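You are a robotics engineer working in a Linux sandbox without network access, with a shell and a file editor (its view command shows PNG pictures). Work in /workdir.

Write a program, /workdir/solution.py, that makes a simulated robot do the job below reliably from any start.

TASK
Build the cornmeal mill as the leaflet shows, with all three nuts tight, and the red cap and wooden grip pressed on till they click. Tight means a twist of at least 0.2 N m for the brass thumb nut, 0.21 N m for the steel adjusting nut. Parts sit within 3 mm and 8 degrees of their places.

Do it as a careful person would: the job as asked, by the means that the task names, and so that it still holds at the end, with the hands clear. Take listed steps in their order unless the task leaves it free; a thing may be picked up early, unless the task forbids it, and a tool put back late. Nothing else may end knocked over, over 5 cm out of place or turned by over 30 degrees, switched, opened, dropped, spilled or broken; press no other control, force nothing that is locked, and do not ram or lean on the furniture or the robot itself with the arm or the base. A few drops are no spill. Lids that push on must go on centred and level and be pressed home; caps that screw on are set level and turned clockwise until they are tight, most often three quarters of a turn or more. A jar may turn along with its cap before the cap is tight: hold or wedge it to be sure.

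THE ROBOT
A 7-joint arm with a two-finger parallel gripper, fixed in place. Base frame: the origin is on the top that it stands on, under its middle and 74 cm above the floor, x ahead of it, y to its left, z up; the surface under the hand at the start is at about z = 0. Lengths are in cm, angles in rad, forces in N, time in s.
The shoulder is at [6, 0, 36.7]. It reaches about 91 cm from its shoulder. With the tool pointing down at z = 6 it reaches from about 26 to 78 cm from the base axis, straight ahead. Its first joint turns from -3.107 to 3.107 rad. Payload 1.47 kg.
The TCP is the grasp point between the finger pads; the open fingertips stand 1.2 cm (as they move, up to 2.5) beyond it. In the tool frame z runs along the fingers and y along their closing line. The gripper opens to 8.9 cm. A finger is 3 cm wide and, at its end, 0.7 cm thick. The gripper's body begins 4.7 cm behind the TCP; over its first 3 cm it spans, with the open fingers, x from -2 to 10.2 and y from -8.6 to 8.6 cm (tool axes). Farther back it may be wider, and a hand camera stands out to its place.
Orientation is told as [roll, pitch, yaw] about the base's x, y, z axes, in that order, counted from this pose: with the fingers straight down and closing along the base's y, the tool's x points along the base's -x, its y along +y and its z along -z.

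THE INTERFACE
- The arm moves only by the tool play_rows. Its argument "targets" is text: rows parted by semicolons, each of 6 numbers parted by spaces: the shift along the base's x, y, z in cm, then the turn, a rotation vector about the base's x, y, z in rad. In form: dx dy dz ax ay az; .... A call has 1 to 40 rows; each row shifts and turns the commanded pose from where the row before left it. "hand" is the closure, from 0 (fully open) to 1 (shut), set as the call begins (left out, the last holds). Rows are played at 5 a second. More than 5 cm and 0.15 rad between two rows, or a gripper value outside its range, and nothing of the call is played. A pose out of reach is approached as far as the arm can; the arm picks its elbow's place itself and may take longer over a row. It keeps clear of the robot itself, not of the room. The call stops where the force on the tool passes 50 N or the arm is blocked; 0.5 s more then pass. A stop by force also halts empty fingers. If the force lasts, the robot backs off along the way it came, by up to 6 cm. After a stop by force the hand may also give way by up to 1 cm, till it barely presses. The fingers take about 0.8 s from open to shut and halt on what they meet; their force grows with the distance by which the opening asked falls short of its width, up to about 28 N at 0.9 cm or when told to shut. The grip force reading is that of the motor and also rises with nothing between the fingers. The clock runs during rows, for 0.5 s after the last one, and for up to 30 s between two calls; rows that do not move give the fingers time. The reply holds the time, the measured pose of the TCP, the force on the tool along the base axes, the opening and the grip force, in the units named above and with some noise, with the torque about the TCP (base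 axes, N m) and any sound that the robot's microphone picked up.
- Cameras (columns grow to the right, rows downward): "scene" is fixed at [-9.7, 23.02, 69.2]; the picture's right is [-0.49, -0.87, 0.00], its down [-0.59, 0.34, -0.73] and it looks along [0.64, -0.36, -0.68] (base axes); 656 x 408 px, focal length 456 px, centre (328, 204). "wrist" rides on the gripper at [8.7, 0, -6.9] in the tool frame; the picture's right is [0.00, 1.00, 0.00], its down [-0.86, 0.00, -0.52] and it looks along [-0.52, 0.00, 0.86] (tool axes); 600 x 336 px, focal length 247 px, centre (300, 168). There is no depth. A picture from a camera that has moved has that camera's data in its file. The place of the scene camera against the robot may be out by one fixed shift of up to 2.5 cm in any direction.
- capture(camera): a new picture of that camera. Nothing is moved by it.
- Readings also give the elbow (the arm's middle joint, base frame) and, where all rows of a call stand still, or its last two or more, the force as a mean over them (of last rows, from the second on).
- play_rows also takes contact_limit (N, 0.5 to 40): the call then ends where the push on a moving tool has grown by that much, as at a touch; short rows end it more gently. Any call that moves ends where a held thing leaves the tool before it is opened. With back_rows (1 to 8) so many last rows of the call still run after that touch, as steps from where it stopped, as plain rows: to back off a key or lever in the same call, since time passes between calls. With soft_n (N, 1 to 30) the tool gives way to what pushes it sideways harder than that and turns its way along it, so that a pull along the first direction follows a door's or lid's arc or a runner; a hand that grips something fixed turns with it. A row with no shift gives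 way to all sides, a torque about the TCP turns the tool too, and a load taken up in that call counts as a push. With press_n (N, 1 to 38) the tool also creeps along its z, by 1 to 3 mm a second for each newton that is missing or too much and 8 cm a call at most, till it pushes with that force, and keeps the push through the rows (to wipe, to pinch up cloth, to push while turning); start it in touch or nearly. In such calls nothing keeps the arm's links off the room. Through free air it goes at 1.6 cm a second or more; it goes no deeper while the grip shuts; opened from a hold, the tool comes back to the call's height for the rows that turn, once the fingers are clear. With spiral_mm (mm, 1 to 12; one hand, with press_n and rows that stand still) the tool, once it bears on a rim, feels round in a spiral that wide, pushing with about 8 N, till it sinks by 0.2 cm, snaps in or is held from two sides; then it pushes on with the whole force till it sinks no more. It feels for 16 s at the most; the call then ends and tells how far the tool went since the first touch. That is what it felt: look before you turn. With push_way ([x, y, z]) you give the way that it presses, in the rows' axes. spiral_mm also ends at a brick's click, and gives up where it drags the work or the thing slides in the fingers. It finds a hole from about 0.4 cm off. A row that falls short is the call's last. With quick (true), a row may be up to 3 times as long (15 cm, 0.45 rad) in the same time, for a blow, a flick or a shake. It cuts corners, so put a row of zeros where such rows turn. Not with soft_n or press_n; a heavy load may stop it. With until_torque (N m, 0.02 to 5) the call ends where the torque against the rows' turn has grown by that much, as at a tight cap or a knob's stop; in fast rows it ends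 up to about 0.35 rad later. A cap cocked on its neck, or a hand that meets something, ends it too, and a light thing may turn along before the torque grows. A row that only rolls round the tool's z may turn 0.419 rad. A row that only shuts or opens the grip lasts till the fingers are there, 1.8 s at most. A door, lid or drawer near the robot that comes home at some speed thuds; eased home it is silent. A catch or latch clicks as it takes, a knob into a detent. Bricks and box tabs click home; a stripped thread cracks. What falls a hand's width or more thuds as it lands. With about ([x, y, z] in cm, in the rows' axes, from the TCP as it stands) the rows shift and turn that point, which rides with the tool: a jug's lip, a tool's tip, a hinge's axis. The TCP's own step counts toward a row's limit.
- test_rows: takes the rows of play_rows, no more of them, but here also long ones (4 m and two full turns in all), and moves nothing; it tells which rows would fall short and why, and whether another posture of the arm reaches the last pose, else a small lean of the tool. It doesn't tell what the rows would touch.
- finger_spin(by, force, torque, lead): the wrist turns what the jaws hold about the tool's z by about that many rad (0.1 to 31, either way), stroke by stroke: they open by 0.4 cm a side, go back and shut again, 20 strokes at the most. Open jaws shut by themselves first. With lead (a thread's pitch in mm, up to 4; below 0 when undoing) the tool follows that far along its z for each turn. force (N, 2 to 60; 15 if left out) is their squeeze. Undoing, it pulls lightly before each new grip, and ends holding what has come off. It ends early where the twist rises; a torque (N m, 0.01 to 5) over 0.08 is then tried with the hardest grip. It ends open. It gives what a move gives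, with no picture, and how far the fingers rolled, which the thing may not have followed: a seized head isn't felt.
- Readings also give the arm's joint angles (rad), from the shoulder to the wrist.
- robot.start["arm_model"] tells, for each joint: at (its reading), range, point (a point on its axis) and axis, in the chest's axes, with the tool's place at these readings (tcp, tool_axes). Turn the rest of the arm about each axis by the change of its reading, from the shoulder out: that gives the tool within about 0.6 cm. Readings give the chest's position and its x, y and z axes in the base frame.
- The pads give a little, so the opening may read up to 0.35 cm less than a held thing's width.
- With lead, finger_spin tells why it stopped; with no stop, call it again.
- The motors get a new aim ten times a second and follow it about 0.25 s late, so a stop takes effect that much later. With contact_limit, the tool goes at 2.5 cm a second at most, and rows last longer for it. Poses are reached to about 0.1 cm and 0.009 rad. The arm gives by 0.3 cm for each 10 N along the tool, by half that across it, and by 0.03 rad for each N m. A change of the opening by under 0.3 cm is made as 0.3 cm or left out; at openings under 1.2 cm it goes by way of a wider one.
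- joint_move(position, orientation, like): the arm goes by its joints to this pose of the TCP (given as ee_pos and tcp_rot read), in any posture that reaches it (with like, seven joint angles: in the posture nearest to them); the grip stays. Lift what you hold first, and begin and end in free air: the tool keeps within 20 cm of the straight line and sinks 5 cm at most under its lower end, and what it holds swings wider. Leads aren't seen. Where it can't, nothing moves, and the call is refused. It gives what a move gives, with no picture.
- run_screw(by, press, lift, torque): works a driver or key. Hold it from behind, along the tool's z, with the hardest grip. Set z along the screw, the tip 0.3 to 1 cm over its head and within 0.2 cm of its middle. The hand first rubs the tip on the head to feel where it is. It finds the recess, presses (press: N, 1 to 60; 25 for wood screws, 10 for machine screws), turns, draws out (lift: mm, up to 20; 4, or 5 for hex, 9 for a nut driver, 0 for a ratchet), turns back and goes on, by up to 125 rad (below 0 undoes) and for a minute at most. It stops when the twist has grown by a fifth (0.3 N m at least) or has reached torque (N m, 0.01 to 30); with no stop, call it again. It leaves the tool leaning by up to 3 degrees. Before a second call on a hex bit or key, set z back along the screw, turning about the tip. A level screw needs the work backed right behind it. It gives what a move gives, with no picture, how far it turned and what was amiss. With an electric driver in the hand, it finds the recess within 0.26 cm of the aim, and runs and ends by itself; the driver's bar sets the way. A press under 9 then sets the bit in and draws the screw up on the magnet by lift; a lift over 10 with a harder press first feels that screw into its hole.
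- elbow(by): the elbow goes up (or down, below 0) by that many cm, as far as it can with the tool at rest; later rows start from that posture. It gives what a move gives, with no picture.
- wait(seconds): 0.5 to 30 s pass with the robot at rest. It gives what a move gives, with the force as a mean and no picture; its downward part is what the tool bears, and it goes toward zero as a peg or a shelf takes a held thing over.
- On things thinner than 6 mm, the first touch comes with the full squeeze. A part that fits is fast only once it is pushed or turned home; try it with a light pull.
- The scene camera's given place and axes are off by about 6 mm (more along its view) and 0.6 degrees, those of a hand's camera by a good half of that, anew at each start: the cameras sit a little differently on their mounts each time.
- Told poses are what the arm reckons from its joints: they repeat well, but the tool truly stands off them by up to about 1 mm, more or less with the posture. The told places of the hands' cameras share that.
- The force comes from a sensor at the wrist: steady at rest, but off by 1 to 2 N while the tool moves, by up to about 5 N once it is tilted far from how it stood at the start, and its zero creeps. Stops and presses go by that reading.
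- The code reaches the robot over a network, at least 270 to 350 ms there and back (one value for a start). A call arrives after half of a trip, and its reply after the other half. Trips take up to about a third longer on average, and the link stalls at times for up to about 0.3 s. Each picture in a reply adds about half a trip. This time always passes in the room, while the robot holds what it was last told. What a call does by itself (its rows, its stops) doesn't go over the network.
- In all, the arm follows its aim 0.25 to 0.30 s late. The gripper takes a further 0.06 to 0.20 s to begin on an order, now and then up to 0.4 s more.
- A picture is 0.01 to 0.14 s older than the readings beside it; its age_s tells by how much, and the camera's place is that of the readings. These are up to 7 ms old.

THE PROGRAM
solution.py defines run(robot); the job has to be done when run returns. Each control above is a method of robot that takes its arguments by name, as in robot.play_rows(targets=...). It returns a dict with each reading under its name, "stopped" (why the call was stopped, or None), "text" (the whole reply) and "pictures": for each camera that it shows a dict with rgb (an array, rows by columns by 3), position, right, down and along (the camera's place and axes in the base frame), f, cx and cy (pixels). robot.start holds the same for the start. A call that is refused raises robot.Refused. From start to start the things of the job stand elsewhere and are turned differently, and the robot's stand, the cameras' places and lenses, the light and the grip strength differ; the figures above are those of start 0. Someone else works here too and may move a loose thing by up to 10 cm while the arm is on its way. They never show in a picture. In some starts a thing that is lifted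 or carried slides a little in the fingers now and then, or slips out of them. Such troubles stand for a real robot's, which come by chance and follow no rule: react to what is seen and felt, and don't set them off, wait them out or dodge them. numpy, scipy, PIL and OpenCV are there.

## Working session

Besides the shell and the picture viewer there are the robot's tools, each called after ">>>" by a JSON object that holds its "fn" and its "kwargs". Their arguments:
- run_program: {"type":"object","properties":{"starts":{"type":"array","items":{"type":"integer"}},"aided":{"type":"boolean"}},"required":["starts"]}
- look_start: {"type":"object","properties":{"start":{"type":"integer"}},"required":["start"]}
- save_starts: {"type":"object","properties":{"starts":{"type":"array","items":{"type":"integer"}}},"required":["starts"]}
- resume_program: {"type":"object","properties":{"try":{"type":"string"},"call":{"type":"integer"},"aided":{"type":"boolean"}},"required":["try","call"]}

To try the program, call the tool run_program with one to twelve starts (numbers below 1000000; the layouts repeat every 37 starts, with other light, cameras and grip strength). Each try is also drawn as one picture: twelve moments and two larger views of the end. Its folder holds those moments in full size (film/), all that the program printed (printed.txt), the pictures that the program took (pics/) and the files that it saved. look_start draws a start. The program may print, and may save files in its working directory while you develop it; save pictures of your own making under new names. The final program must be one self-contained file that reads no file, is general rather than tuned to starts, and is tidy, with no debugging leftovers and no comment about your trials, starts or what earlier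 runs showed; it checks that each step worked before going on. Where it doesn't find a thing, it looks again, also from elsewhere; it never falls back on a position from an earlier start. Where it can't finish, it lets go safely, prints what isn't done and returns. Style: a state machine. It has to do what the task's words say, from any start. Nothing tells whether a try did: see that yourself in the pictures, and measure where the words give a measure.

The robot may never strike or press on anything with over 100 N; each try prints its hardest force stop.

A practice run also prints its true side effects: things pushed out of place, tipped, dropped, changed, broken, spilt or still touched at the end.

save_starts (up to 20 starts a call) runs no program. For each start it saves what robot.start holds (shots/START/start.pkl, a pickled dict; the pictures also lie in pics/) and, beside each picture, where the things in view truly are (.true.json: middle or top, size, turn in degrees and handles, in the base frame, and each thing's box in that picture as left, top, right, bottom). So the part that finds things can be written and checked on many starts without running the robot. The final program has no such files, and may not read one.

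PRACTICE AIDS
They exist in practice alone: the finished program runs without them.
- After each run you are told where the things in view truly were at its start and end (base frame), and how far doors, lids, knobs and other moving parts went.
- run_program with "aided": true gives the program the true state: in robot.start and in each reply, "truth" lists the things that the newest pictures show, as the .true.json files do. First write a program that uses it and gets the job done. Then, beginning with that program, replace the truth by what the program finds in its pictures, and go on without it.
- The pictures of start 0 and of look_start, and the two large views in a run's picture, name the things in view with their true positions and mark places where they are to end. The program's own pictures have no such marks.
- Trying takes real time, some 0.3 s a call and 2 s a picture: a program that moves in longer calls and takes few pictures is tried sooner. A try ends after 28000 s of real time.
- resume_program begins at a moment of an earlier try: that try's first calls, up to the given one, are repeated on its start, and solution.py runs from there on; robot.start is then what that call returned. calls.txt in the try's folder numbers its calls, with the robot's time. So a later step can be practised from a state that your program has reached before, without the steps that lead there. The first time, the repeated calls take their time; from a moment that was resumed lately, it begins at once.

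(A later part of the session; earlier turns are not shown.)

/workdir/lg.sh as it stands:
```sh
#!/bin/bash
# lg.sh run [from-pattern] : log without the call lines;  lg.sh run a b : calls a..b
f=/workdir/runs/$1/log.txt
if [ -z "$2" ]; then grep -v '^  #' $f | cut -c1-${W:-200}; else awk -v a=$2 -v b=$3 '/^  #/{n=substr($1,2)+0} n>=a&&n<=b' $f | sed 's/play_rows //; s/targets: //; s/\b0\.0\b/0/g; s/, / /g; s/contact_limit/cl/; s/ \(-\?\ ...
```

```bash
cd /workdir; cat src/e_world.py src/f_arm.py
```

```text
# ---------------------------------------------------------------- what stands where

def gap(shape, frame, other, other_frame, cap=3.0):
    """About how far two shapes are apart, up to `cap`."""
    relative = inv(other_frame) @ frame
    apart = norm(apply(relative, shape.middle) - other.middle) - shape.radius - other.radius
    if apart > cap:
        return cap
    near = other.distance(apply(relative, shape.skin), cap)
    return near if near < -0.3 else min(near, shape.distance(apply(inv(relative), other.skin), cap))


class World:
    """The things found so far, and the `mirages`: kinds and places that were seen, but where nothing was felt."""

    def __init__(self):
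        self.things, self.mirages = [], []

    def all(self, *kinds):
        return [thing for thing in self.things if thing.kind in kinds]

    def first(self, kind):
        return next(iter(self.all(kind)), None)

    def loose(self, *kinds):
        return [thing for thing in self.all(*kinds) if not thing.fitted]

    def screens(self, *but):
        """The things that can hide others."""
        return [thing for thing in self.things if thing not in but and thing.kind not in TRAYS]

    def floor(self, points):
        """The height of the table, of a tray's floor or of the base's deck under the points."""
        heights = np.zeros(len(points))
        for thing in self.all(*TRAYS) + self.all(BASE):
            local = apply(inv(thing.frame), points)[:, :2]
            heights[np.all(np.abs(local) < thing.kind.shape.high[:2], axis=1)] = (
                DECK if thing.kind is BASE else TRAY_FLOOR)
        return heights

    def places(self, grid, near=None, within=None, deck=False):
        """A grid of places where things can stand: round a point, or all over the arm's reach."""
        centre, radius = (ARM_AXIS, 94.0) if near is None else (near, within)
        steps = np.arange(-radius, radius + 1e-6, grid)
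        points = np.stack(np.meshgrid(centre[0] + steps, centre[1] + steps, [0.0]), -1).reshape(-1, 3)
        points = points[(np.linalg.norm(points[:, :2] - centre[:2], axis=1) <= radius) & (points[:, 0] > 0)]
        for thing in self.all(LEAFLET) if deck else self.all(BASE, LEAFLET):
            local, shape = apply(inv(thing.frame), points)[:, :2], thing.kind.shape
            points = points[np.any((local < shape.low[:2]) | (local > shape.high[:2]), axis=1)]
        points[:, 2] = self.floor(points)
        return points

    def rate(self, kind, guess, views, but=()):
        """Fits a thing near a guess. Returns how sure that is (up to 1) and its pose."""
        screens = self.screens(*but)
        views = best_views(kind, guess, views, screens, 5)
        if not views:
            return 0.0, guess
        widest = min(9.0, max(4.0, 2 * kind.grid * views[0].scale(guess[:3, 3])))
        radii = np.geomspace(widest, 1.5, 4 + (widest > 5)).round(1)
        frame, agreed, share = locate(kind, guess, views, screens, shift=2 * kind.grid, turn=0.2, radii=radii)
        colour = colour_share(kind, frame, views, screens)
        return agreed * min(1.0, 0.3 + share) * (0.35 + 0.65 * colour), frame

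    def search(self, kinds, views, near=None, within=None, deck=False):
        """Adds those of the kinds (one entry for each thing wanted) that the views show; returns the new things."""
        rated = []
        for kind in dict.fromkeys(kinds):
            places = self.places(kind.grid, near, within, deck)
            if kind in (BASE, LEAFLET, *TRAYS):
                places[:, 2] = 0
            rated += [(*self.rate(kind, guess, views), kind)
                      for guess in proposals(kind, views, places, 3 + kinds.count(kind))]
        wanted, found = list(kinds), []
        for sureness, frame, kind in sorted(rated, key=lambda entry: -entry[0]):
            free = kind in TRAYS and all(norm(frame[:3, 3] - other.position) > 22 for other in self.all(*TRAYS))
            free = free or kind not in TRAYS and all(
                gap(kind.shape, frame, other.kind.shape, other.frame) > -0.15 for other in self.screens())
            free = free and all(kind is not other or norm(frame[:3, 3] - place) > 1 for other, place in self.mirages)
            DEBUG.append((kind.name, round(sureness, 2), frame[:2, 3].round(1).tolist(), round(math.degrees(yaw_of(frame))), free and kind in wanted))  #D
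            if sureness > SURE and kind in wanted and free:
                wanted.remove(kind)
                found.append(Thing(kind, frame))
                self.things.append(found[-1])
        return found


DEBUG = []  #D
SURE = 0.3
TRAYS = (GREY_TRAY, YELLOW_TRAY)
PARTS = [BOX, LOWER, BEARING, UPPER, HOUSING, THUMB_NUT, THUMB_NUT, HOPPER, CRANK, SPACER, STEEL_NUT, GRIP, CAP]


# ---------------------------------------------------------------- the arm

DOWNWARD = np.diag([-1.0, 1.0, -1.0])
TOOL_GIVE = np.diag([0.015, 0.015, 0.03])
JOINT_GIVE = np.diag(0.01 / np.array([1500, 1500, 1000, 1000, 1000, 800, 800]))
FELL_SHORT = "out of reach, approached as far as the arm can"
REFUSED = "refused"
EASY = np.array([PI, PI, 0, PI, 0, PI, 2.2])


class Setback(Exception):
    """A step did not go as meant. `retry` names the state that takes it up."""

    def __init__(self, reason, retry="recover"):
        super().__init__(reason)
        self.retry = retry


def hand_axes(yaw, tilt=0.0, roll=0.0):
    """The tool's axes. At yaw 0 the camera is on the -x side; a positive tilt raises it over the fingers."""
    return rot((0, 0, yaw)) @ rot((0, tilt, 0)) @ rot((roll, 0, 0)) @ DOWNWARD


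def bearing(point):
    return math.atan2(point[1] - ARM_AXIS[1], point[0] - ARM_AXIS[0])


class Kinematics:
    """The arm's joints, from the model that the robot tells."""

    def __init__(self, start):
        model, chest = start["arm_model"], np.array(start["chest position"])
        self.rest, self.limits = np.array(model["at"]), np.array(model["range"]).T
        self.points, self.axes = np.array(model["point"]) + chest, np.array(model["axis"], float)
        self.axes /= np.linalg.norm(self.axes, axis=1)[:, None]
        self.tool = pose(model["tcp"] + chest, Rotation.from_matrix(np.array(model["tool_axes"]).T).as_matrix())

    def forward(self, joints):
        """The tool's pose, and a point on each joint's axis with its direction."""
        turn, shift, points, axes = np.eye(3), np.zeros(3), np.empty((7, 3)), np.empty((7, 3))
        for k, change in enumerate(joints - self.rest):
            points[k], axes[k] = turn @ self.points[k] + shift, turn @ self.axes[k]
            turn = turn @ rot(self.axes[k] * change)
            shift = points[k] - turn @ self.points[k]
        return pose(shift, turn) @ self.tool, points, axes

    def solve(self, target, seed=None):
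        """Joint angles for a pose, well inside their ranges and with the elbow upright; None if there are none."""
        heading = bearing(target[:3, 3] - 24 * target[:3, 2])
        if seed is None:
            seed = (heading, 0.3, 0, 1.4, 0, 0.9, wrap(heading - math.atan2(-target[0, 1], target[1, 1]) - PI))
        joints = np.array(seed, float)
        for _ in range(40):
            tool, points, axes = self.forward(joints)
            error = np.r_[(target[:3, 3] - tool[:3, 3]) / 30, rotvec(target[:3, :3] @ tool[:3, :3].T)]
            slopes = np.vstack([np.cross(axes, tool[:3, 3] - points).T / 30, axes.T])
            pull = (np.clip(joints, -EASY, EASY) - joints) * (0, 0, 0.3, 0.6, 0.15, 0, 0.6)
            damping = np.eye(6) * (1e-5 + 0.05 * error @ error)
            change = pull + slopes.T @ np.linalg.solve(slopes @ slopes.T + damping, error - slopes @ pull)
            if np.abs(change).max() < 4e-3 and np.abs(error).max() < 1e-3:
                break
            joints += change * min(1.0, 0.5 / np.abs(change).max())
            joints[:6] = np.clip(joints[:6], self.limits[0, :6] + 0.08, self.limits[1, :6] - 0.08)
            joints[6] = wrap(joints[6])
        return joints if np.abs(error).max() < 2e-3 and joints[3] > 0.55 and abs(joints[6]) < 2.8 else None

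    def give(self, joints):
        """The matrix that tells how far a force moves the fingertips: a push from below also moves them outward."""
        tool, points, axes = self.forward(joints)
        levers = np.cross(axes, apply(tool, (0, 0, 2)) - points)
        return levers.T @ JOINT_GIVE @ levers + tool[:3, :3] @ TOOL_GIVE @ tool[:3, :3].T

    def links(self, joints):
        """The tool's pose, and the middles of balls of 5 cm radius that cover the forearm and the wrist."""
        tool, points, axes = self.forward(joints)
        forearm = points[5] - np.arange(0, 36, 3.0)[:, None] * axes[4]
        wrist = tool[:3, 3] - np.array([[21.0], [24.0], [27.0]]) * tool[:3, 2]
        return tool, np.vstack([forearm, wrist, (points[5] + wrist[1]) / 2])


class Arm:
    """The robot's controls, in terms of poses. `aim` is the commanded pose, about which the tool wanders a little."""

    def __init__(self, robot):
        self.robot, self.reading, self.kinematics = robot, robot.start, Kinematics(robot.start)
        self.aim, self.correction, self.clicks = self.tool, np.eye(4), 0

    @property
    def tool(self):
        return pose(self.reading["ee_pos"], hand_axes(*self.reading["tcp_rot"][::-1]))

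    @property
    def joints(self):
        return np.array(self.reading["joint angles"])

    @property
    def opening(self):
        return self.reading["opening"]

    @property
    def force(self):
        return np.array(self.reading["wrist_force"])

    @property
    def twist(self):
        return self.reading["moment"][2]

    def call(self, control, **arguments):
        """Works one of the robot's controls; tells why it was stopped or refused, if it was."""
        try:
            self.reading = getattr(self.robot, control)(**arguments)
        except self.robot.Refused as refusal:
            return f"{REFUSED}: {refusal}"
        self.clicks += "snap" in str(self.reading.get("heard"))
        return self.reading["stopped"] or self.reading.get(FELL_SHORT)

    def play(self, rows, **options):
        """Plays up to 40 rows that lie on one line; tells why they were stopped, if they were."""
        text = ";".join(" ".join(f"{value:.5f}" for value in row) for row in rows)
        stopped = self.call("play_rows", targets=text, **options)
        whole, tool = np.sum(rows, 0), self.tool
        if stopped:
            weights = whole * (1, 1, 1, 100, 100, 100)
            whole *= change_to(self.aim, tool) @ weights / max(1e-9, whole @ weights)
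        self.aim = nudged(self.aim, whole)
        unloaded = shifted(tool, -self.kinematics.give(self.joints) @ self.force)
        slack = change_to(self.aim, unloaded)
        if "now the measured one" in self.reading["text"] or norm(slack[:3]) > 2.5 or norm(slack[3:]) > 0.15:
            self.aim = tool
        elif "press_n" in options:
            self.aim = unloaded
        return stopped

    def line(self, target, step=2.0, turn=0.12, **options):
        whole = change_to(self.aim, target)
        count = min(40, max(1, math.ceil(max(norm(whole[:3]) / step, norm(whole[3:]) / turn))))
        return self.play([whole / count] * count, **options)

    def shift(self, shift, step=2.0, **options):
        return self.line(shifted(self.aim, shift), step, **options)

    def press(self, place, most, floor, idle):
        """Pushes down along the upright line through `place`, by stages, till the tool has sunk to the height
        `floor`, something clicks, or it sinks no more under the force `most`. `idle` is the force reading without a
        touch."""
        clicks = self.clicks
        for _ in range(40):
            height, felt, give = self.tool[2, 3], self.force - idle, self.kinematics.give(self.joints)
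            more = min(4.0, most - felt[2])
            target = shifted(place, -give @ np.r_[0.6 * felt[:2], max(0.0, felt[2]) + more])
            target[2, 3] = self.aim[2, 3] - more * give[2, 2]
            stopped = self.line(target, 0.08)
            rests = more < 2 and self.tool[2, 3] > height - 0.015
            if stopped or rests or self.clicks > clicks or self.tool[2, 3] < floor:
                break

    def turn(self, angle, step=0.4, sink=0.0, **options):
        """Turns the tool about the upright through it, counter-clockwise, as it sinks by `sink`."""
        count = min(40, max(1, math.ceil(abs(angle) / step)))
        return self.play([np.array([0, 0, -sink, 0, 0, angle]) / count] * count, **options)

    def swing(self, target, joints):
        """Moves to a pose by the joints or, where the robot finds no such way, warily along the straight line."""
        angles = Rotation.from_matrix(target[:3, :3] @ DOWNWARD).as_euler("xyz")
        stopped = self.call("joint_move", position=target[:3, 3].tolist(), orientation=angles.tolist(),
                            like=joints.tolist())
        if stopped and stopped.startswith(REFUSED):
            return self.line(target, 3.0, contact_limit=10)
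        self.aim = self.tool if stopped else target
        return stopped

    def unwind(self):
        """Turns the wrist away from its limit, and sets the elbow upright."""
        if abs(self.joints[2]) > 0.5:
            self.turn(math.copysign(1.8, self.joints[6]))
            self.call("elbow", by=25)

    def grip(self, opening):
        self.play([np.zeros(6)] * 4, hand=float(np.clip(1 - opening / WIDEST, 0, 1)))

    def rest(self, seconds=0.5):
        self.call("wait", seconds=seconds)

    def look(self):
        self.rest()
        return View(self.robot.capture(camera="wrist")["pictures"]["wrist"], self.opening, self.correction)


class Pilot:
    """Keeps the arm clear of things. `load` is the held thing's shape with its pose in the tool's frame."""

    def __init__(self, arm, kinematics, world):
        self.arm, self.kinematics, self.world = arm, kinematics, world

    def obstacles(self, but=()):
        found = [(thing.kind.shape, thing.frame) for thing in self.world.things if thing not in but]
        return found + [(STAND, np.eye(4))] + [(WALL, thing.frame) for thing in self.world.all(LEAFLET)]

    @staticmethod
    def room(bodies, obstacles, cap=3.0, table=True):
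        """The least gap, up to `cap`, between the bodies and the obstacles or the table."""
        for shape, frame in bodies:
            if table:
                cap = min(cap, float((shape.skin @ frame[2, :3]).min() + frame[2, 3]))
            for other, other_frame in obstacles:
                cap = gap(shape, frame, other, other_frame, cap)
                if cap < 0:
                    return cap
        return cap

    def arm_room(self, joints, obstacles, cap=3.0):
        balls = self.kinematics.links(joints)[1]
        return min(shape.distance(apply(inv(frame), balls), cap + 5) for shape, frame in obstacles
                   if shape is not STAND) - 5 if len(obstacles) > 1 else cap

    def room_at(self, joints, opening, load, obstacles, cap=3.0, tool=None):
        tool = self.kinematics.forward(joints)[0] if tool is None else tool
        bodies = [(pads(opening), tool), (hand(opening), tool)] + ([(load[0], tool @ load[1])] if load else [])
        return min(self.room(bodies, obstacles, cap), self.arm_room(joints, obstacles, cap))

    def waypoints(self, first, second, level):
        """Postures from one posture to another, by the joints; with `level`, such that what is held stays upright."""
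        kinematics, change = self.kinematics, second - first
        legs = math.ceil(max(abs(change[0]) / 1.2, np.abs(change).max() / (0.7 if level else 3.2), 0.1))
        postures = [first + change * leg / legs for leg in range(legs + 1)]
        ends = [kinematics.forward(joints)[0] for joints in (first, second)]
        for leg in range(1, legs if level else 1):
            tool = kinematics.forward(postures[leg])[0]
            turn = tool[:3, :3] @ ends[0][:3, :3].T
            axes = rot((0, 0, math.atan2(turn[1, 0] - turn[0, 1], turn[0, 0] + turn[1, 1]))) @ ends[0][:3, :3]
            place = (*tool[:2, 3], max(tool[2, 3], min(end[2, 3] for end in ends)))
            better = kinematics.solve(pose(place, axes), postures[leg])
            if better is not None and np.abs(better - postures[leg]).max() < 0.9:
                postures[leg] = better
        return postures

    def route(self, start, goal, opening, load=None, but=()):
        """Postures that lead clear of all things from over one posture to over another, as low as can be; or None."""
        obstacles, forward = self.obstacles(but), self.kinematics.forward
        ends = [self.room_at(joints, opening, load, obstacles) for joints in (start, goal)]

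        def clear(first, second, margin, straight=False):
            tool, shift = forward(first)[0], forward(second)[0][:3, 3] - forward(first)[0][:3, 3]
            count = int(max(norm(shift) / 1.5, np.abs(second - first).max() / 0.07)) + 2
            return all(self.room_at(first + share * (second - first), opening, load, obstacles, margin + 0.1,
                                    shifted(tool, share * shift) if straight else None) > margin
                       for share in np.arange(1, count + 1) * 0.618 % 1)

        def climb(joints, height):
            """Postures that lead up to a height: straight up, and then inward where the arm's reach ends."""
            tool = forward(joints)[0]
            rise, inward = height - tool[2, 3], -rot((0, 0, bearing(tool[:3, 3])))[:, 0]
            if rise < 1:
                return [joints]
            for way in (0, 4, 8, 12, -4, -8):
                for seed in (joints, None):
                    top = self.kinematics.solve(shifted(tool, rise * UP + way * inward), seed)
                    if top is not None:
                        below = (self.kinematics.solve(shifted(tool, up * UP), joints) for up in np.arange(rise, 0, -3))
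                        return [next((each for each in below if each is not None), joints), top] if way else [top]
            return None

        lowest = min(forward(joints)[0][2, 3] for joints in (start, goal))
        for height in lowest + np.arange(0, 40, 3.0):
            up, down = climb(start, height), climb(goal, height)
            if up is None or down is None:
                continue
            postures = up + self.waypoints(up[-1], down[-1], load is not None)[1:-1] + down[::-1]
            if (all(clear(*leg, 2.0) for leg in zip(postures, postures[1:]))
                    and (up[0] is start or clear(start, up[0], min(0.6, ends[0] - 0.2), True))
                    and (down[0] is goal or clear(down[0], goal, min(0.6, ends[1] - 0.2), True))):
                return postures
        return None

    def travel(self, target, load=None, but=(), joints=None):
        """Takes the tool to a pose: straight up, across by the joints and straight down."""
        arm, forward = self.arm, self.kinematics.forward
        goal, stopped = self.kinematics.solve(target) if joints is None else joints, None
        for _ in range(3):
            start = arm.joints
            postures = None if goal is None or stopped else self.route(start, goal, round(arm.opening, 1), load, but)
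            if postures is None:
                raise Setback("there is no clear way")
            stopped = postures[0] is not start and arm.line(forward(postures[0])[0], 3.0)
            if np.abs(arm.joints - postures[0]).max() < 0.3:
                break
        for posture in postures[1:]:
            stopped = stopped or arm.swing(forward(posture)[0], posture)
        stopped = stopped or (postures[-1] is not goal and arm.line(target, 3.0))
        if stopped:
            raise Setback(f"the arm was stopped on its way ({stopped})")

    def viewpoint(self, point, distance, twist=0.0, tilt=0.5, roll=0.0, aside=0.0, above=0.0):
        """A pose, with its posture, from which the camera looks at a point; or None if it is not free."""
        axes = hand_axes(bearing(point) + PI + twist, tilt, roll)
        mount = axes @ CAMERA_MOUNT[:3]
        target = pose(point - mount @ [aside, -above, distance, 1], axes)
        joints = self.kinematics.solve(target)
        if joints is None or self.room_at(joints, WIDEST, None, self.obstacles()) < 2.5:
            return None
        return target, joints
```

```bash
cd /workdir; for s in 0 5 6 7; do ./lg.sh 033_start$s | tail -14 | grep -v '^ '; done; cat dev_spy.py dev_tail.py ed.py
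```

```text
saved 87 cpu 30
Traceback (most recent call last):
ValueError: The truth value of an array with more than one element is ambiguous. Use a.any() or a.all()

saved 88 cpu 30
cpu 30
saved 87 cpu 28
Traceback (most recent call last):
ValueError: The truth value of an array with more than one element is ambiguous. Use a.any() or a.all()

saved 88 cpu 28
cpu 28
saved 87 cpu 28
Traceback (most recent call last):
ValueError: The truth value of an array with more than one element is ambiguous. Use a.any() or a.all()

saved 88 cpu 28
cpu 28
saved 87 cpu 27
Traceback (most recent call last):
ValueError: The truth value of an array with more than one element is ambiguous. Use a.any() or a.all()

saved 88 cpu 27
cpu 27
import builtins,pickle,traceback,os,time
np.set_printoptions(suppress=True,precision=3,linewidth=200)
cv2.setNumThreads(1)
LOG=open('log.txt','w')
def print(*a): builtins.print(*a,file=LOG,flush=True)
class Spy:
    def __init__(s,r):
        s.r=r; s.start=r.start; s.Refused=r.Refused; s.n=0; s.pics=[]; s.tags=[]; s.state=''; s.truth={}; s.now=[]; s.known=set(); s.opening=r.start.get('opening'); s.note(r.start)
    def note(s,x):
        for t in x.get('truth') or []: s.truth[(t['name'],tuple(t['centre']))]=t
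        if x.get('truth'): s.now=x['truth']
    def moved(s):
        out=[]
        for t in s.now:
            k=(t['name'],tuple(t['centre']),t['yaw'],t['tilt'])
            if k not in s.known and s.n>1: out.append(f"{t['name'].split()[-1]}{t['centre']} y{t['yaw']:.0f} t{t['tilt']} z{t['foot_top_z'][0]}")
            s.known.add(k)
        return '|| '+'; '.join(out) if out else ''
    def hold_error(s,job):
        F=job.carried(); c=apply(F,job.thing.kind.shape.middle); t=min(s.now,key=lambda t:norm(t['centre']-c),default=None)
        return t and (t['name'],(t['centre']-c).round(2),t['tilt'])
    def __getattr__(s,name):
        def call(**k):
            s.n+=1
            try: x=getattr(s.r,name)(**k)
            except s.r.Refused as e: print(f'  #{s.n}',name,k,'REFUSED',e); raise
            s.note(x)
            if name=='capture': s.pics.append((x['pictures']['wrist'],s.opening)); j=s.job; s.tags.append(dict(n=s.n,state=s.state,done=j.done,frame=j.thing and j.thing.frame,held=j.held,grasp=j.plan and j.plan.grasp.__dict__,truth=s.now,things=[(t.kind.name,t.frame,t.fitted) for t in j.world.things])); print(f'  #{s.n} capture'); return x
            s.opening=x['opening']
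            if 'targets' in k:
                rows=np.array([r.split() for r in k['targets'].split(';')],float); k=dict(k,targets=(len(rows),rows.sum(0).round(3).tolist()))
            if name=='joint_move': k={'like':np.round(k['like'],2).tolist()}
            extra=[l for l in x['text'].split('\n') if not l.startswith(('time_s','ee_pos','tcp_rot','wrist_force','moment','opening','finger_force','joint angles','elbow','chest','truth','joints allow','mean force','stopped'))]
            print(f'  #{s.n} t{x["time_s"]}',name,str(k).replace("'",''),'->',x['ee_pos'],x['tcp_rot'],'F',x['wrist_force'],'M',x['moment'],'o',x['opening'],x['finger_force'],x['joint angles'] if name=='joint_move' else '',(x['stopped'] or '').replace('the force on the tool changed by as much as was asked; the commanded pose now lies on the row\'s line as far along as the tool got','touch'),' '.join(extra).replace('the force on the tool changed by as much as was asked; the commanded pose now lies on the row\'s line as far along as the tool got','touch')[:400],s.moved())
            return x
        return call


def hook(job,state):
    job.arm.robot.job=job; job.arm.robot.state=state
    if state=='choose' or state in DEV.get('save',()):
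        th=job.world.things
        pickle.dump(dict(state=state,things=[(t.kind.name,t.frame,t.fitted) for t in th],cor=job.arm.correction,kin=job.pilot.kinematics.__dict__,done=job.done,
            thing=th.index(job.thing) if job.thing in th else None,held=job.held,seat=job.seat,proud=job.proud,origin=job.origin,joints=job.arm.joints,plan=job.plan and (job.plan.grasp.__dict__,job.plan.poses,job.plan.then,job.plan.stroke),aim=job.arm.aim),open(f'st_{job.arm.robot.n}.pkl','wb'))
        print('saved',job.arm.robot.n,'cpu',round(time.process_time()))
    if state=='choose' and job.done>=DEV.get('until',99) or state in DEV.get('halt',()): raise Done()
    if state in('insert','release','screw','park') and job.held is not None: print('true hold',job.arm.robot.hold_error(job))
class Done(Exception): pass
def run(robot):
    robot=Spy(robot); state='survey'
    if DEV.get('resume'):
        S=pickle.load(open(DEV['resume'],'rb')); robot.n=int(DEV['resume'].split('st_')[-1][:-4])
        global Kinematics
        K=Kinematics.__new__(Kinematics); K.__dict__=S['kin']; Kinematics=lambda s:K
        job=Job(robot); job.arm.rest()
        kinds={k.name:k for k in globals().values() if isinstance(k,Kind)}
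        for n,F,f in S['things']:
            job.world.things.append(Thing(kinds[n],F)); job.world.things[-1].fitted=f
        job.arm.correction=S["cor"]; job.arm.aim=job.arm.tool if DEV.get("fresh") else S.get("aim",job.arm.aim); job.done=S['done']; state=S['state']; job.held=S['held']; job.seat=S["seat"]; job.proud=S.get("proud"); job.origin=S.get("origin")
        if S['thing'] is not None: job.thing=job.world.things[S['thing']]
        if S['plan']:
            g=Grasp.__new__(Grasp); g.__dict__=S['plan'][0]; job.plan=Plan(g,*S['plan'][1:])
    else: job=Job(robot)
    robot.job=job
    try:
        if 'experiment' in globals(): experiment(job)
        else: job.run(state)
    except Done: pass
    except Exception:
        print(traceback.format_exc(limit=-3)); DEV["save"]=("end",); hook(job,"end")
    print('cpu',round(time.process_time()))
    pickle.dump(dict(pics=robot.pics,tags=robot.tags,truth=list(robot.truth.values()),now=robot.now,world=[(t.kind.name,t.frame) for t in job.world.things],cor=job.arm.correction,start={k:v for k,v in robot.start.items() if k!='pictures'}),open('survey.pkl','wb'))
def sub(f,a,b):
    f='/workdir/src/'+[n for n in __import__('os').listdir('/workdir/src') if n.startswith(f)][0]
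    s=open(f).read(); assert s.count(a)==1,(f,s.count(a),a); open(f,'w').write(s.replace(a,b))
def between(f,a,b,new):
    """replace from the start of a up to (not including) b"""
    f='/workdir/src/'+[n for n in __import__('os').listdir('/workdir/src') if n.startswith(f)][0]
    s=open(f).read(); assert s.count(a)==1,(f,s.count(a),a); i=s.index(a); j=len(s) if b is None else s.index(b,i+1); open(f,'w').write(s[:i]+new+s[j:])
```

```bash
cd /workdir; cat t7.py | head -40; diff <(sed -n 1,300p src_v1/g_plan.py) src/g_plan.py | head -80; ls runs/033_start0; cat src/a_head.py src/b_solids.py
```

```text
from vt import *
def desc(p,F):
    T=F@p.grasp.frame; q=K.solve(T); q2=K.solve(p.poses[-1]@p.grasp.frame)
    return 'tilt %.2f q7 %.1f>%.1f'%(math.asin(T[2,0]),q[6],q2[6])
for d in sys.argv[1:]:
    W,D=loadw(d); K=Kinematics(D['start']); P=Planner(Pilot(None,K,W)); base=W.first(BASE).frame
    tr=[tframe(t) for t in D['truth'] if 'adjusting' in t['name']][0]; W.first(STEEL_NUT).frame=tr
    rack=W.first(RACK); W.things+=[Thing(DOWEL,rack.frame@upright(x,0,.3)) for x in (-2.5,2.5)]
    out=[]
    for st in STEPS:
        t0=time.time(); th=[t for t in W.all(st.kind) if not t.fitted][0]
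        p=P.to_seat(th,th.frame,st); s=''
        if p is None:
            p=P.parking(th,st)
            if p: s='PARK(%s at %s) '%(desc(p,th.frame),p.poses[-1][:2,3].round()); th.frame=p.poses[-1]; p=P.to_seat(th,th.frame,st)
        out.append('%s %s%s %.0fs'%(st.kind.name[:9],s,desc(p,th.frame) if p else 'NONE',time.time()-t0))
        th.frame=base@st.seat; th.fitted=True
    print(d,' | '.join(out),flush=True)
72c72
<     sits on a part that has play, `rider` is that part with the seat on it."""
---
>     sits on a part that has play, `rider` is that part with the seat on it. What keys its turn is `key` off its axis."""
74c74
<     def __init__(self, kind, seat, gates, finish="check", short=0.0, rider=None):
---
>     def __init__(self, kind, seat, gates, finish="check", short=0.0, rider=None, key=None):
76c76
<         self.finish, self.short, self.rider = finish, short, rider
---
>         self.finish, self.short, self.rider, self.key = finish, short, rider, key
83c83
< LEAD = 0.1 / (2 * PI)
---
> LEAD, THREAD_RUN, HEX_PLAY = 0.1 / (2 * PI), 0.7, 0.06
87c87
<     + [Step(LOWER, upright(0, 0, DECK), (SPINDLE_TOP, DOWEL_FOOT + 3), short=0.4),
---
>     + [Step(LOWER, upright(0, 0, DECK), (SPINDLE_TOP, DOWEL_FOOT + 3), short=0.4, key=DOWEL_X),
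89,90c89,90
<        Step(UPPER, upright(0, 0, UPPER_FOOT), (SPINDLE_TOP, LOWER_TOP + 0.88)),
<        Step(HOUSING, upright(0, 0, DECK), (SPINDLE_TOP, UPPER_FOOT + 1.57, STUD_TOP))]
---
>        Step(UPPER, upright(0, 0, UPPER_FOOT, HEX_PLAY), (SPINDLE_TOP, LOWER_TOP + 0.88)),
>        Step(HOUSING, upright(0, 0, DECK), (SPINDLE_TOP, UPPER_FOOT + 1.6, STUD_TOP), key=STUD_X)]
93c93
<        Step(CRANK, upright(0, 0, SHOULDER), (SPINDLE_TOP, UPPER_TOP), rider=(UPPER, upright())),
---
>        Step(CRANK, upright(0, 0, SHOULDER), (SPINDLE_TOP, UPPER_TOP), rider=(UPPER, upright()), key=0.9),
108,109c108,109
<     """A grasp, and the poses through which the held thing goes to where it is let go. From there a nut can be
<     turned clockwise by `stroke`."""
---
>     """A grasp, and the poses through which the held thing goes to where it is let go. If that is not its seat,
>     `then` names the state that follows. A nut can be turned clockwise by `stroke` from there."""
111,112c111,112
<     def __init__(self, grasp, poses, parking=False, stroke=0.0):
<         self.grasp, self.poses, self.parking, self.stroke = grasp, poses, parking, stroke
---
>     def __init__(self, grasp, poses, then=None, stroke=0.0):
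>         self.grasp, self.poses, self.then, self.stroke = grasp, poses, then, stroke
119a120
>         self.shunned = []
139c140,141
<         obstacles = self.pilot.obstacles(but)
---
>         """As `strain`, and more for a pose of the tool that is much like one that has failed."""
>         obstacles, tool = self.pilot.obstacles(but), frame @ grasp.frame
141c143,144
<         return self.strain(frame @ grasp.frame, (grasp.loose,), obstacles + own)
---
>         failures = sum(norm(change_to(tool, other) * (0.1, 0.1, 0.1, 1, 1, 1)) < 0.45 for other in self.shunned)
>         return failures + self.strain(tool, (grasp.loose,), obstacles + own)
250c253
<                 return Plan(plan.grasp, plan.poses, parking=True)
---
>                 return Plan(plan.grasp, plan.poses, "choose")
calls.txt
film
film.png
log.txt
pics
printed.txt
solution.py
st_52.pkl
st_87.pkl
st_88.pkl
survey.pkl
"""Builds the cornmeal mill of the leaflet. Lengths are in cm, angles in rad, forces in N."""
import contextlib
import functools
import math

import cv2
import numpy as np
from scipy.spatial import ConvexHull
from scipy.spatial.transform import Rotation

PI = math.pi
UP = np.array([0.0, 0.0, 1.0])


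# ---------------------------------------------------------------- poses (4 x 4 matrices)

def rot(vector):
    return cv2.Rodrigues(np.asarray(vector, float))[0]


def rotvec(matrix):
    return Rotation.from_matrix(matrix).as_rotvec()


def pose(position=(0, 0, 0), axes=None):
    result = np.eye(4)
    result[:3, 3] = position
    if axes is not None:
        result[:3, :3] = axes
    return result


def upright(x=0.0, y=0.0, z=0.0, yaw=0.0):
    return pose((x, y, z), rot((0, 0, yaw)))


def shifted(frame, shift):
    return pose(frame[:3, 3] + shift, frame[:3, :3])


def nudged(frame, change):
    """The frame shifted by change[:3] and turned about its origin by change[3:6], both in the outer axes."""
    return pose(frame[:3, 3] + change[:3], rot(change[3:6]) @ frame[:3, :3])


def change_to(frame, target):
    return np.r_[target[:3, 3] - frame[:3, 3], rotvec(target[:3, :3] @ frame[:3, :3].T)]


def inv(frame):
    return pose(-frame[:3, :3].T @ frame[:3, 3], frame[:3, :3].T)


def apply(frame, points):
    return np.asarray(points, float) @ frame[:3, :3].T + frame[:3, 3]


def yaw_of(frame):
    return math.atan2(frame[1, 0], frame[0, 0])


def lean_of(frame):
    return math.acos(min(1.0, max(-1.0, frame[2, 2])))


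def wrap(angle, period=2 * PI):
    return (angle + period / 2) % period - period / 2


def norm(vector):
    return float(np.linalg.norm(vector))


# ---------------------------------------------------------------- solids and their edges

def line_samples(a, b, step):
    a, b = np.asarray(a, float), np.asarray(b, float)
    count = max(1, int(norm(b - a) / step + 0.37))
    points = a + (np.arange(count)[:, None] + 0.5) / count * (b - a)
    return points, np.tile((b - a) / norm(b - a), (count, 1))


def circle_samples(radius, z, at, step):
    count = max(14, min(72, int(2 * PI * radius / step + 0.37)))
    angle = (np.arange(count) + 0.5) * 2 * PI / count
    cos, sin, zero = np.cos(angle), np.sin(angle), np.zeros(count)
    return np.c_[at[0] + radius * cos, at[1] + radius * sin, zero + z], np.c_[-sin, cos, zero]


def ring_of(corners, z):
    points = [(*corner, z) for corner in corners]
    return list(zip(points, points[1:] + points[:1]))


def oblong(x0, x1, y0, y1):
    return [(x0, y0), (x1, y0), (x1, y1), (x0, y1)]


def hexagon(radius):
    return [(radius * math.cos(PI / 6 + k * PI / 3), radius * math.sin(PI / 6 + k * PI / 3)) for k in range(6)]


class Lines:
    """Straight edges without a body."""
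    planes = None

    def __init__(self, segments):
        self.segments = segments

    def edges(self, eye, step):
        return [line_samples(a, b, step) for a, b in self.segments]


class Hole:
    """The rim of a round hole."""
    planes = None

    def __init__(self, radius, z, at=(0, 0)):
        self.radius, self.z, self.at = radius, z, at

    def edges(self, eye, step):
        return [circle_samples(self.radius, self.z, self.at, step / 2)]


class Hull(Lines):
    """The convex body on some corners; only the given segments count as its visible edges."""

    def __init__(self, corners, segments=()):
        super().__init__(segments)
        corners = np.asarray(corners, float)
        hull = ConvexHull(corners)
        faces, first = np.unique(hull.equations.round(5), axis=0, return_index=True)
        self.planes = hull.equations[first] * [1, 1, 1, -1]
        on_face = np.abs(corners @ faces[:, :3].T + faces[:, 3]) < 2e-3
        self.frame = [(corners[i], corners[j]) for i in hull.vertices for j in hull.vertices
                      if i < j and np.sum(on_face[i] & on_face[j]) > 1]
        self.corners = corners[hull.vertices]

    def skin(self, step):
        return np.vstack([self.corners, self.corners.mean(0)] + [line_samples(a, b, step)[0] for a, b in self.frame])


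class Round:
    """An upright cylinder or cone; `rims` tells whether its lower and its upper rim show as edges."""

    def __init__(self, radius, z0, z1, top=None, at=(0, 0), rims=(True, True)):
        self.r0, self.r1 = radius, radius if top is None else top
        self.z0, self.z1, self.at, self.rims = z0, z1, np.asarray(at, float), rims
        self.slope = (self.r1 - self.r0) / (z1 - z0)
        angle = np.arange(20) * PI / 10
        normals = np.c_[np.cos(angle), np.sin(angle), np.full(20, -self.slope)]
        offsets = normals[:, :2] @ self.at + 0.985 * self.r0 - self.slope * z0
        sides = np.c_[normals, offsets] / math.hypot(1, self.slope)
        self.planes = np.vstack([sides, [0, 0, 1, z1], [0, 0, -1, -z0]])

    def side(self, angle, step):
        way = np.array([math.cos(angle), math.sin(angle)])
        return line_samples([*(self.at + self.r0 * way), self.z0], [*(self.at + self.r1 * way), self.z1], step)

    def edges(self, eye, step):
        found = [circle_samples(r, z, self.at, step)
                 for r, z, shown in zip((self.r0, self.r1), (self.z0, self.z1), self.rims) if shown]
        away = eye[:2] - self.at
        ratio = (self.r0 + self.slope * (eye[2] - self.z0)) / max(norm(away), 1e-6)
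        if abs(ratio) < 0.97:
            found += [self.side(math.atan2(away[1], away[0]) + sign * math.acos(ratio), step) for sign in (-1, 1)]
        return found

    def skin(self, step):
        return np.vstack([circle_samples(self.r0, self.z0, self.at, step)[0],
                          circle_samples(self.r1, self.z1, self.at, step)[0], [*self.at, (self.z0 + self.z1) / 2]]
                         + [self.side(k * PI / 3, step)[0] for k in range(6)])


def prism(corners, z0, z1, shown=True):
    segments = ring_of(corners, z0) + ring_of(corners, z1) + [((*c, z0), (*c, z1)) for c in corners]
    return Hull([(*c, z) for c in corners for z in (z0, z1)], segments if shown else ())


def block(x0, x1, y0, y1, z0, z1, shown=True):
    return prism(oblong(x0, x1, y0, y1), z0, z1, shown)


class Shape:
    """Solids and bodiless edges that make up one rigid thing. `step` is the spacing of its edge samples."""

    def __init__(self, pieces, step=0.2):
        self.pieces, self.step = pieces, step
        self.solids = [piece for piece in pieces if piece.planes is not None]
        self.skin = np.vstack([solid.skin(max(0.5, step)) for solid in self.solids] or [np.zeros((1, 3))])
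        self.low, self.high = self.skin.min(0), self.skin.max(0)
        self.middle, self.radius = (self.low + self.high) / 2, norm(self.high - self.low) / 2

    def hides(self, points, eye, grow=-0.02):
        """Which of the points the shape hides from the eye (all in its own frame)."""
        result = np.zeros(len(points), bool)
        rays = points - eye
        share = np.clip(rays @ (self.middle - eye) / (np.sum(rays * rays, 1) + 1e-9), 0, 1)
        if np.all(np.linalg.norm(eye + share[:, None] * rays - self.middle, axis=1) > self.radius + 0.2):
            return result
        for solid in self.solids:
            normals, offsets = solid.planes[:, :3], solid.planes[:, 3] + grow
            start = points @ normals.T - offsets
            change = normals @ eye - offsets - start
            change[np.abs(change) < 1e-9] = 1e-9
            crossing = -start / change
            enter = np.where(change < 0, crossing, 0).max(1)
            leave = np.where(change > 0, crossing, 1).min(1)
            result |= np.maximum(enter, 0) < np.minimum(leave, 0.88)
        return result

    def edges(self, eye, step=None):
        """Points on the edges that the eye sees, and the edges' directions there."""
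        found = [edge for piece in self.pieces for edge in piece.edges(eye, step or self.step)]
        points, tangents = np.vstack([e[0] for e in found]), np.vstack([e[1] for e in found])
        seen = ~self.hides(points, eye)
        return points[seen], tangents[seen]

    def distance(self, points, cap=3.0):
        """About how near the nearest of the points comes, up to `cap`; below zero if one is inside."""
        points = points[np.all((points > self.low - cap) & (points < self.high + cap), axis=1)]
        if not len(points):
            return cap
        return min(cap, *(float((points @ s.planes[:, :3].T - s.planes[:, 3]).max(1).min()) for s in self.solids))
```

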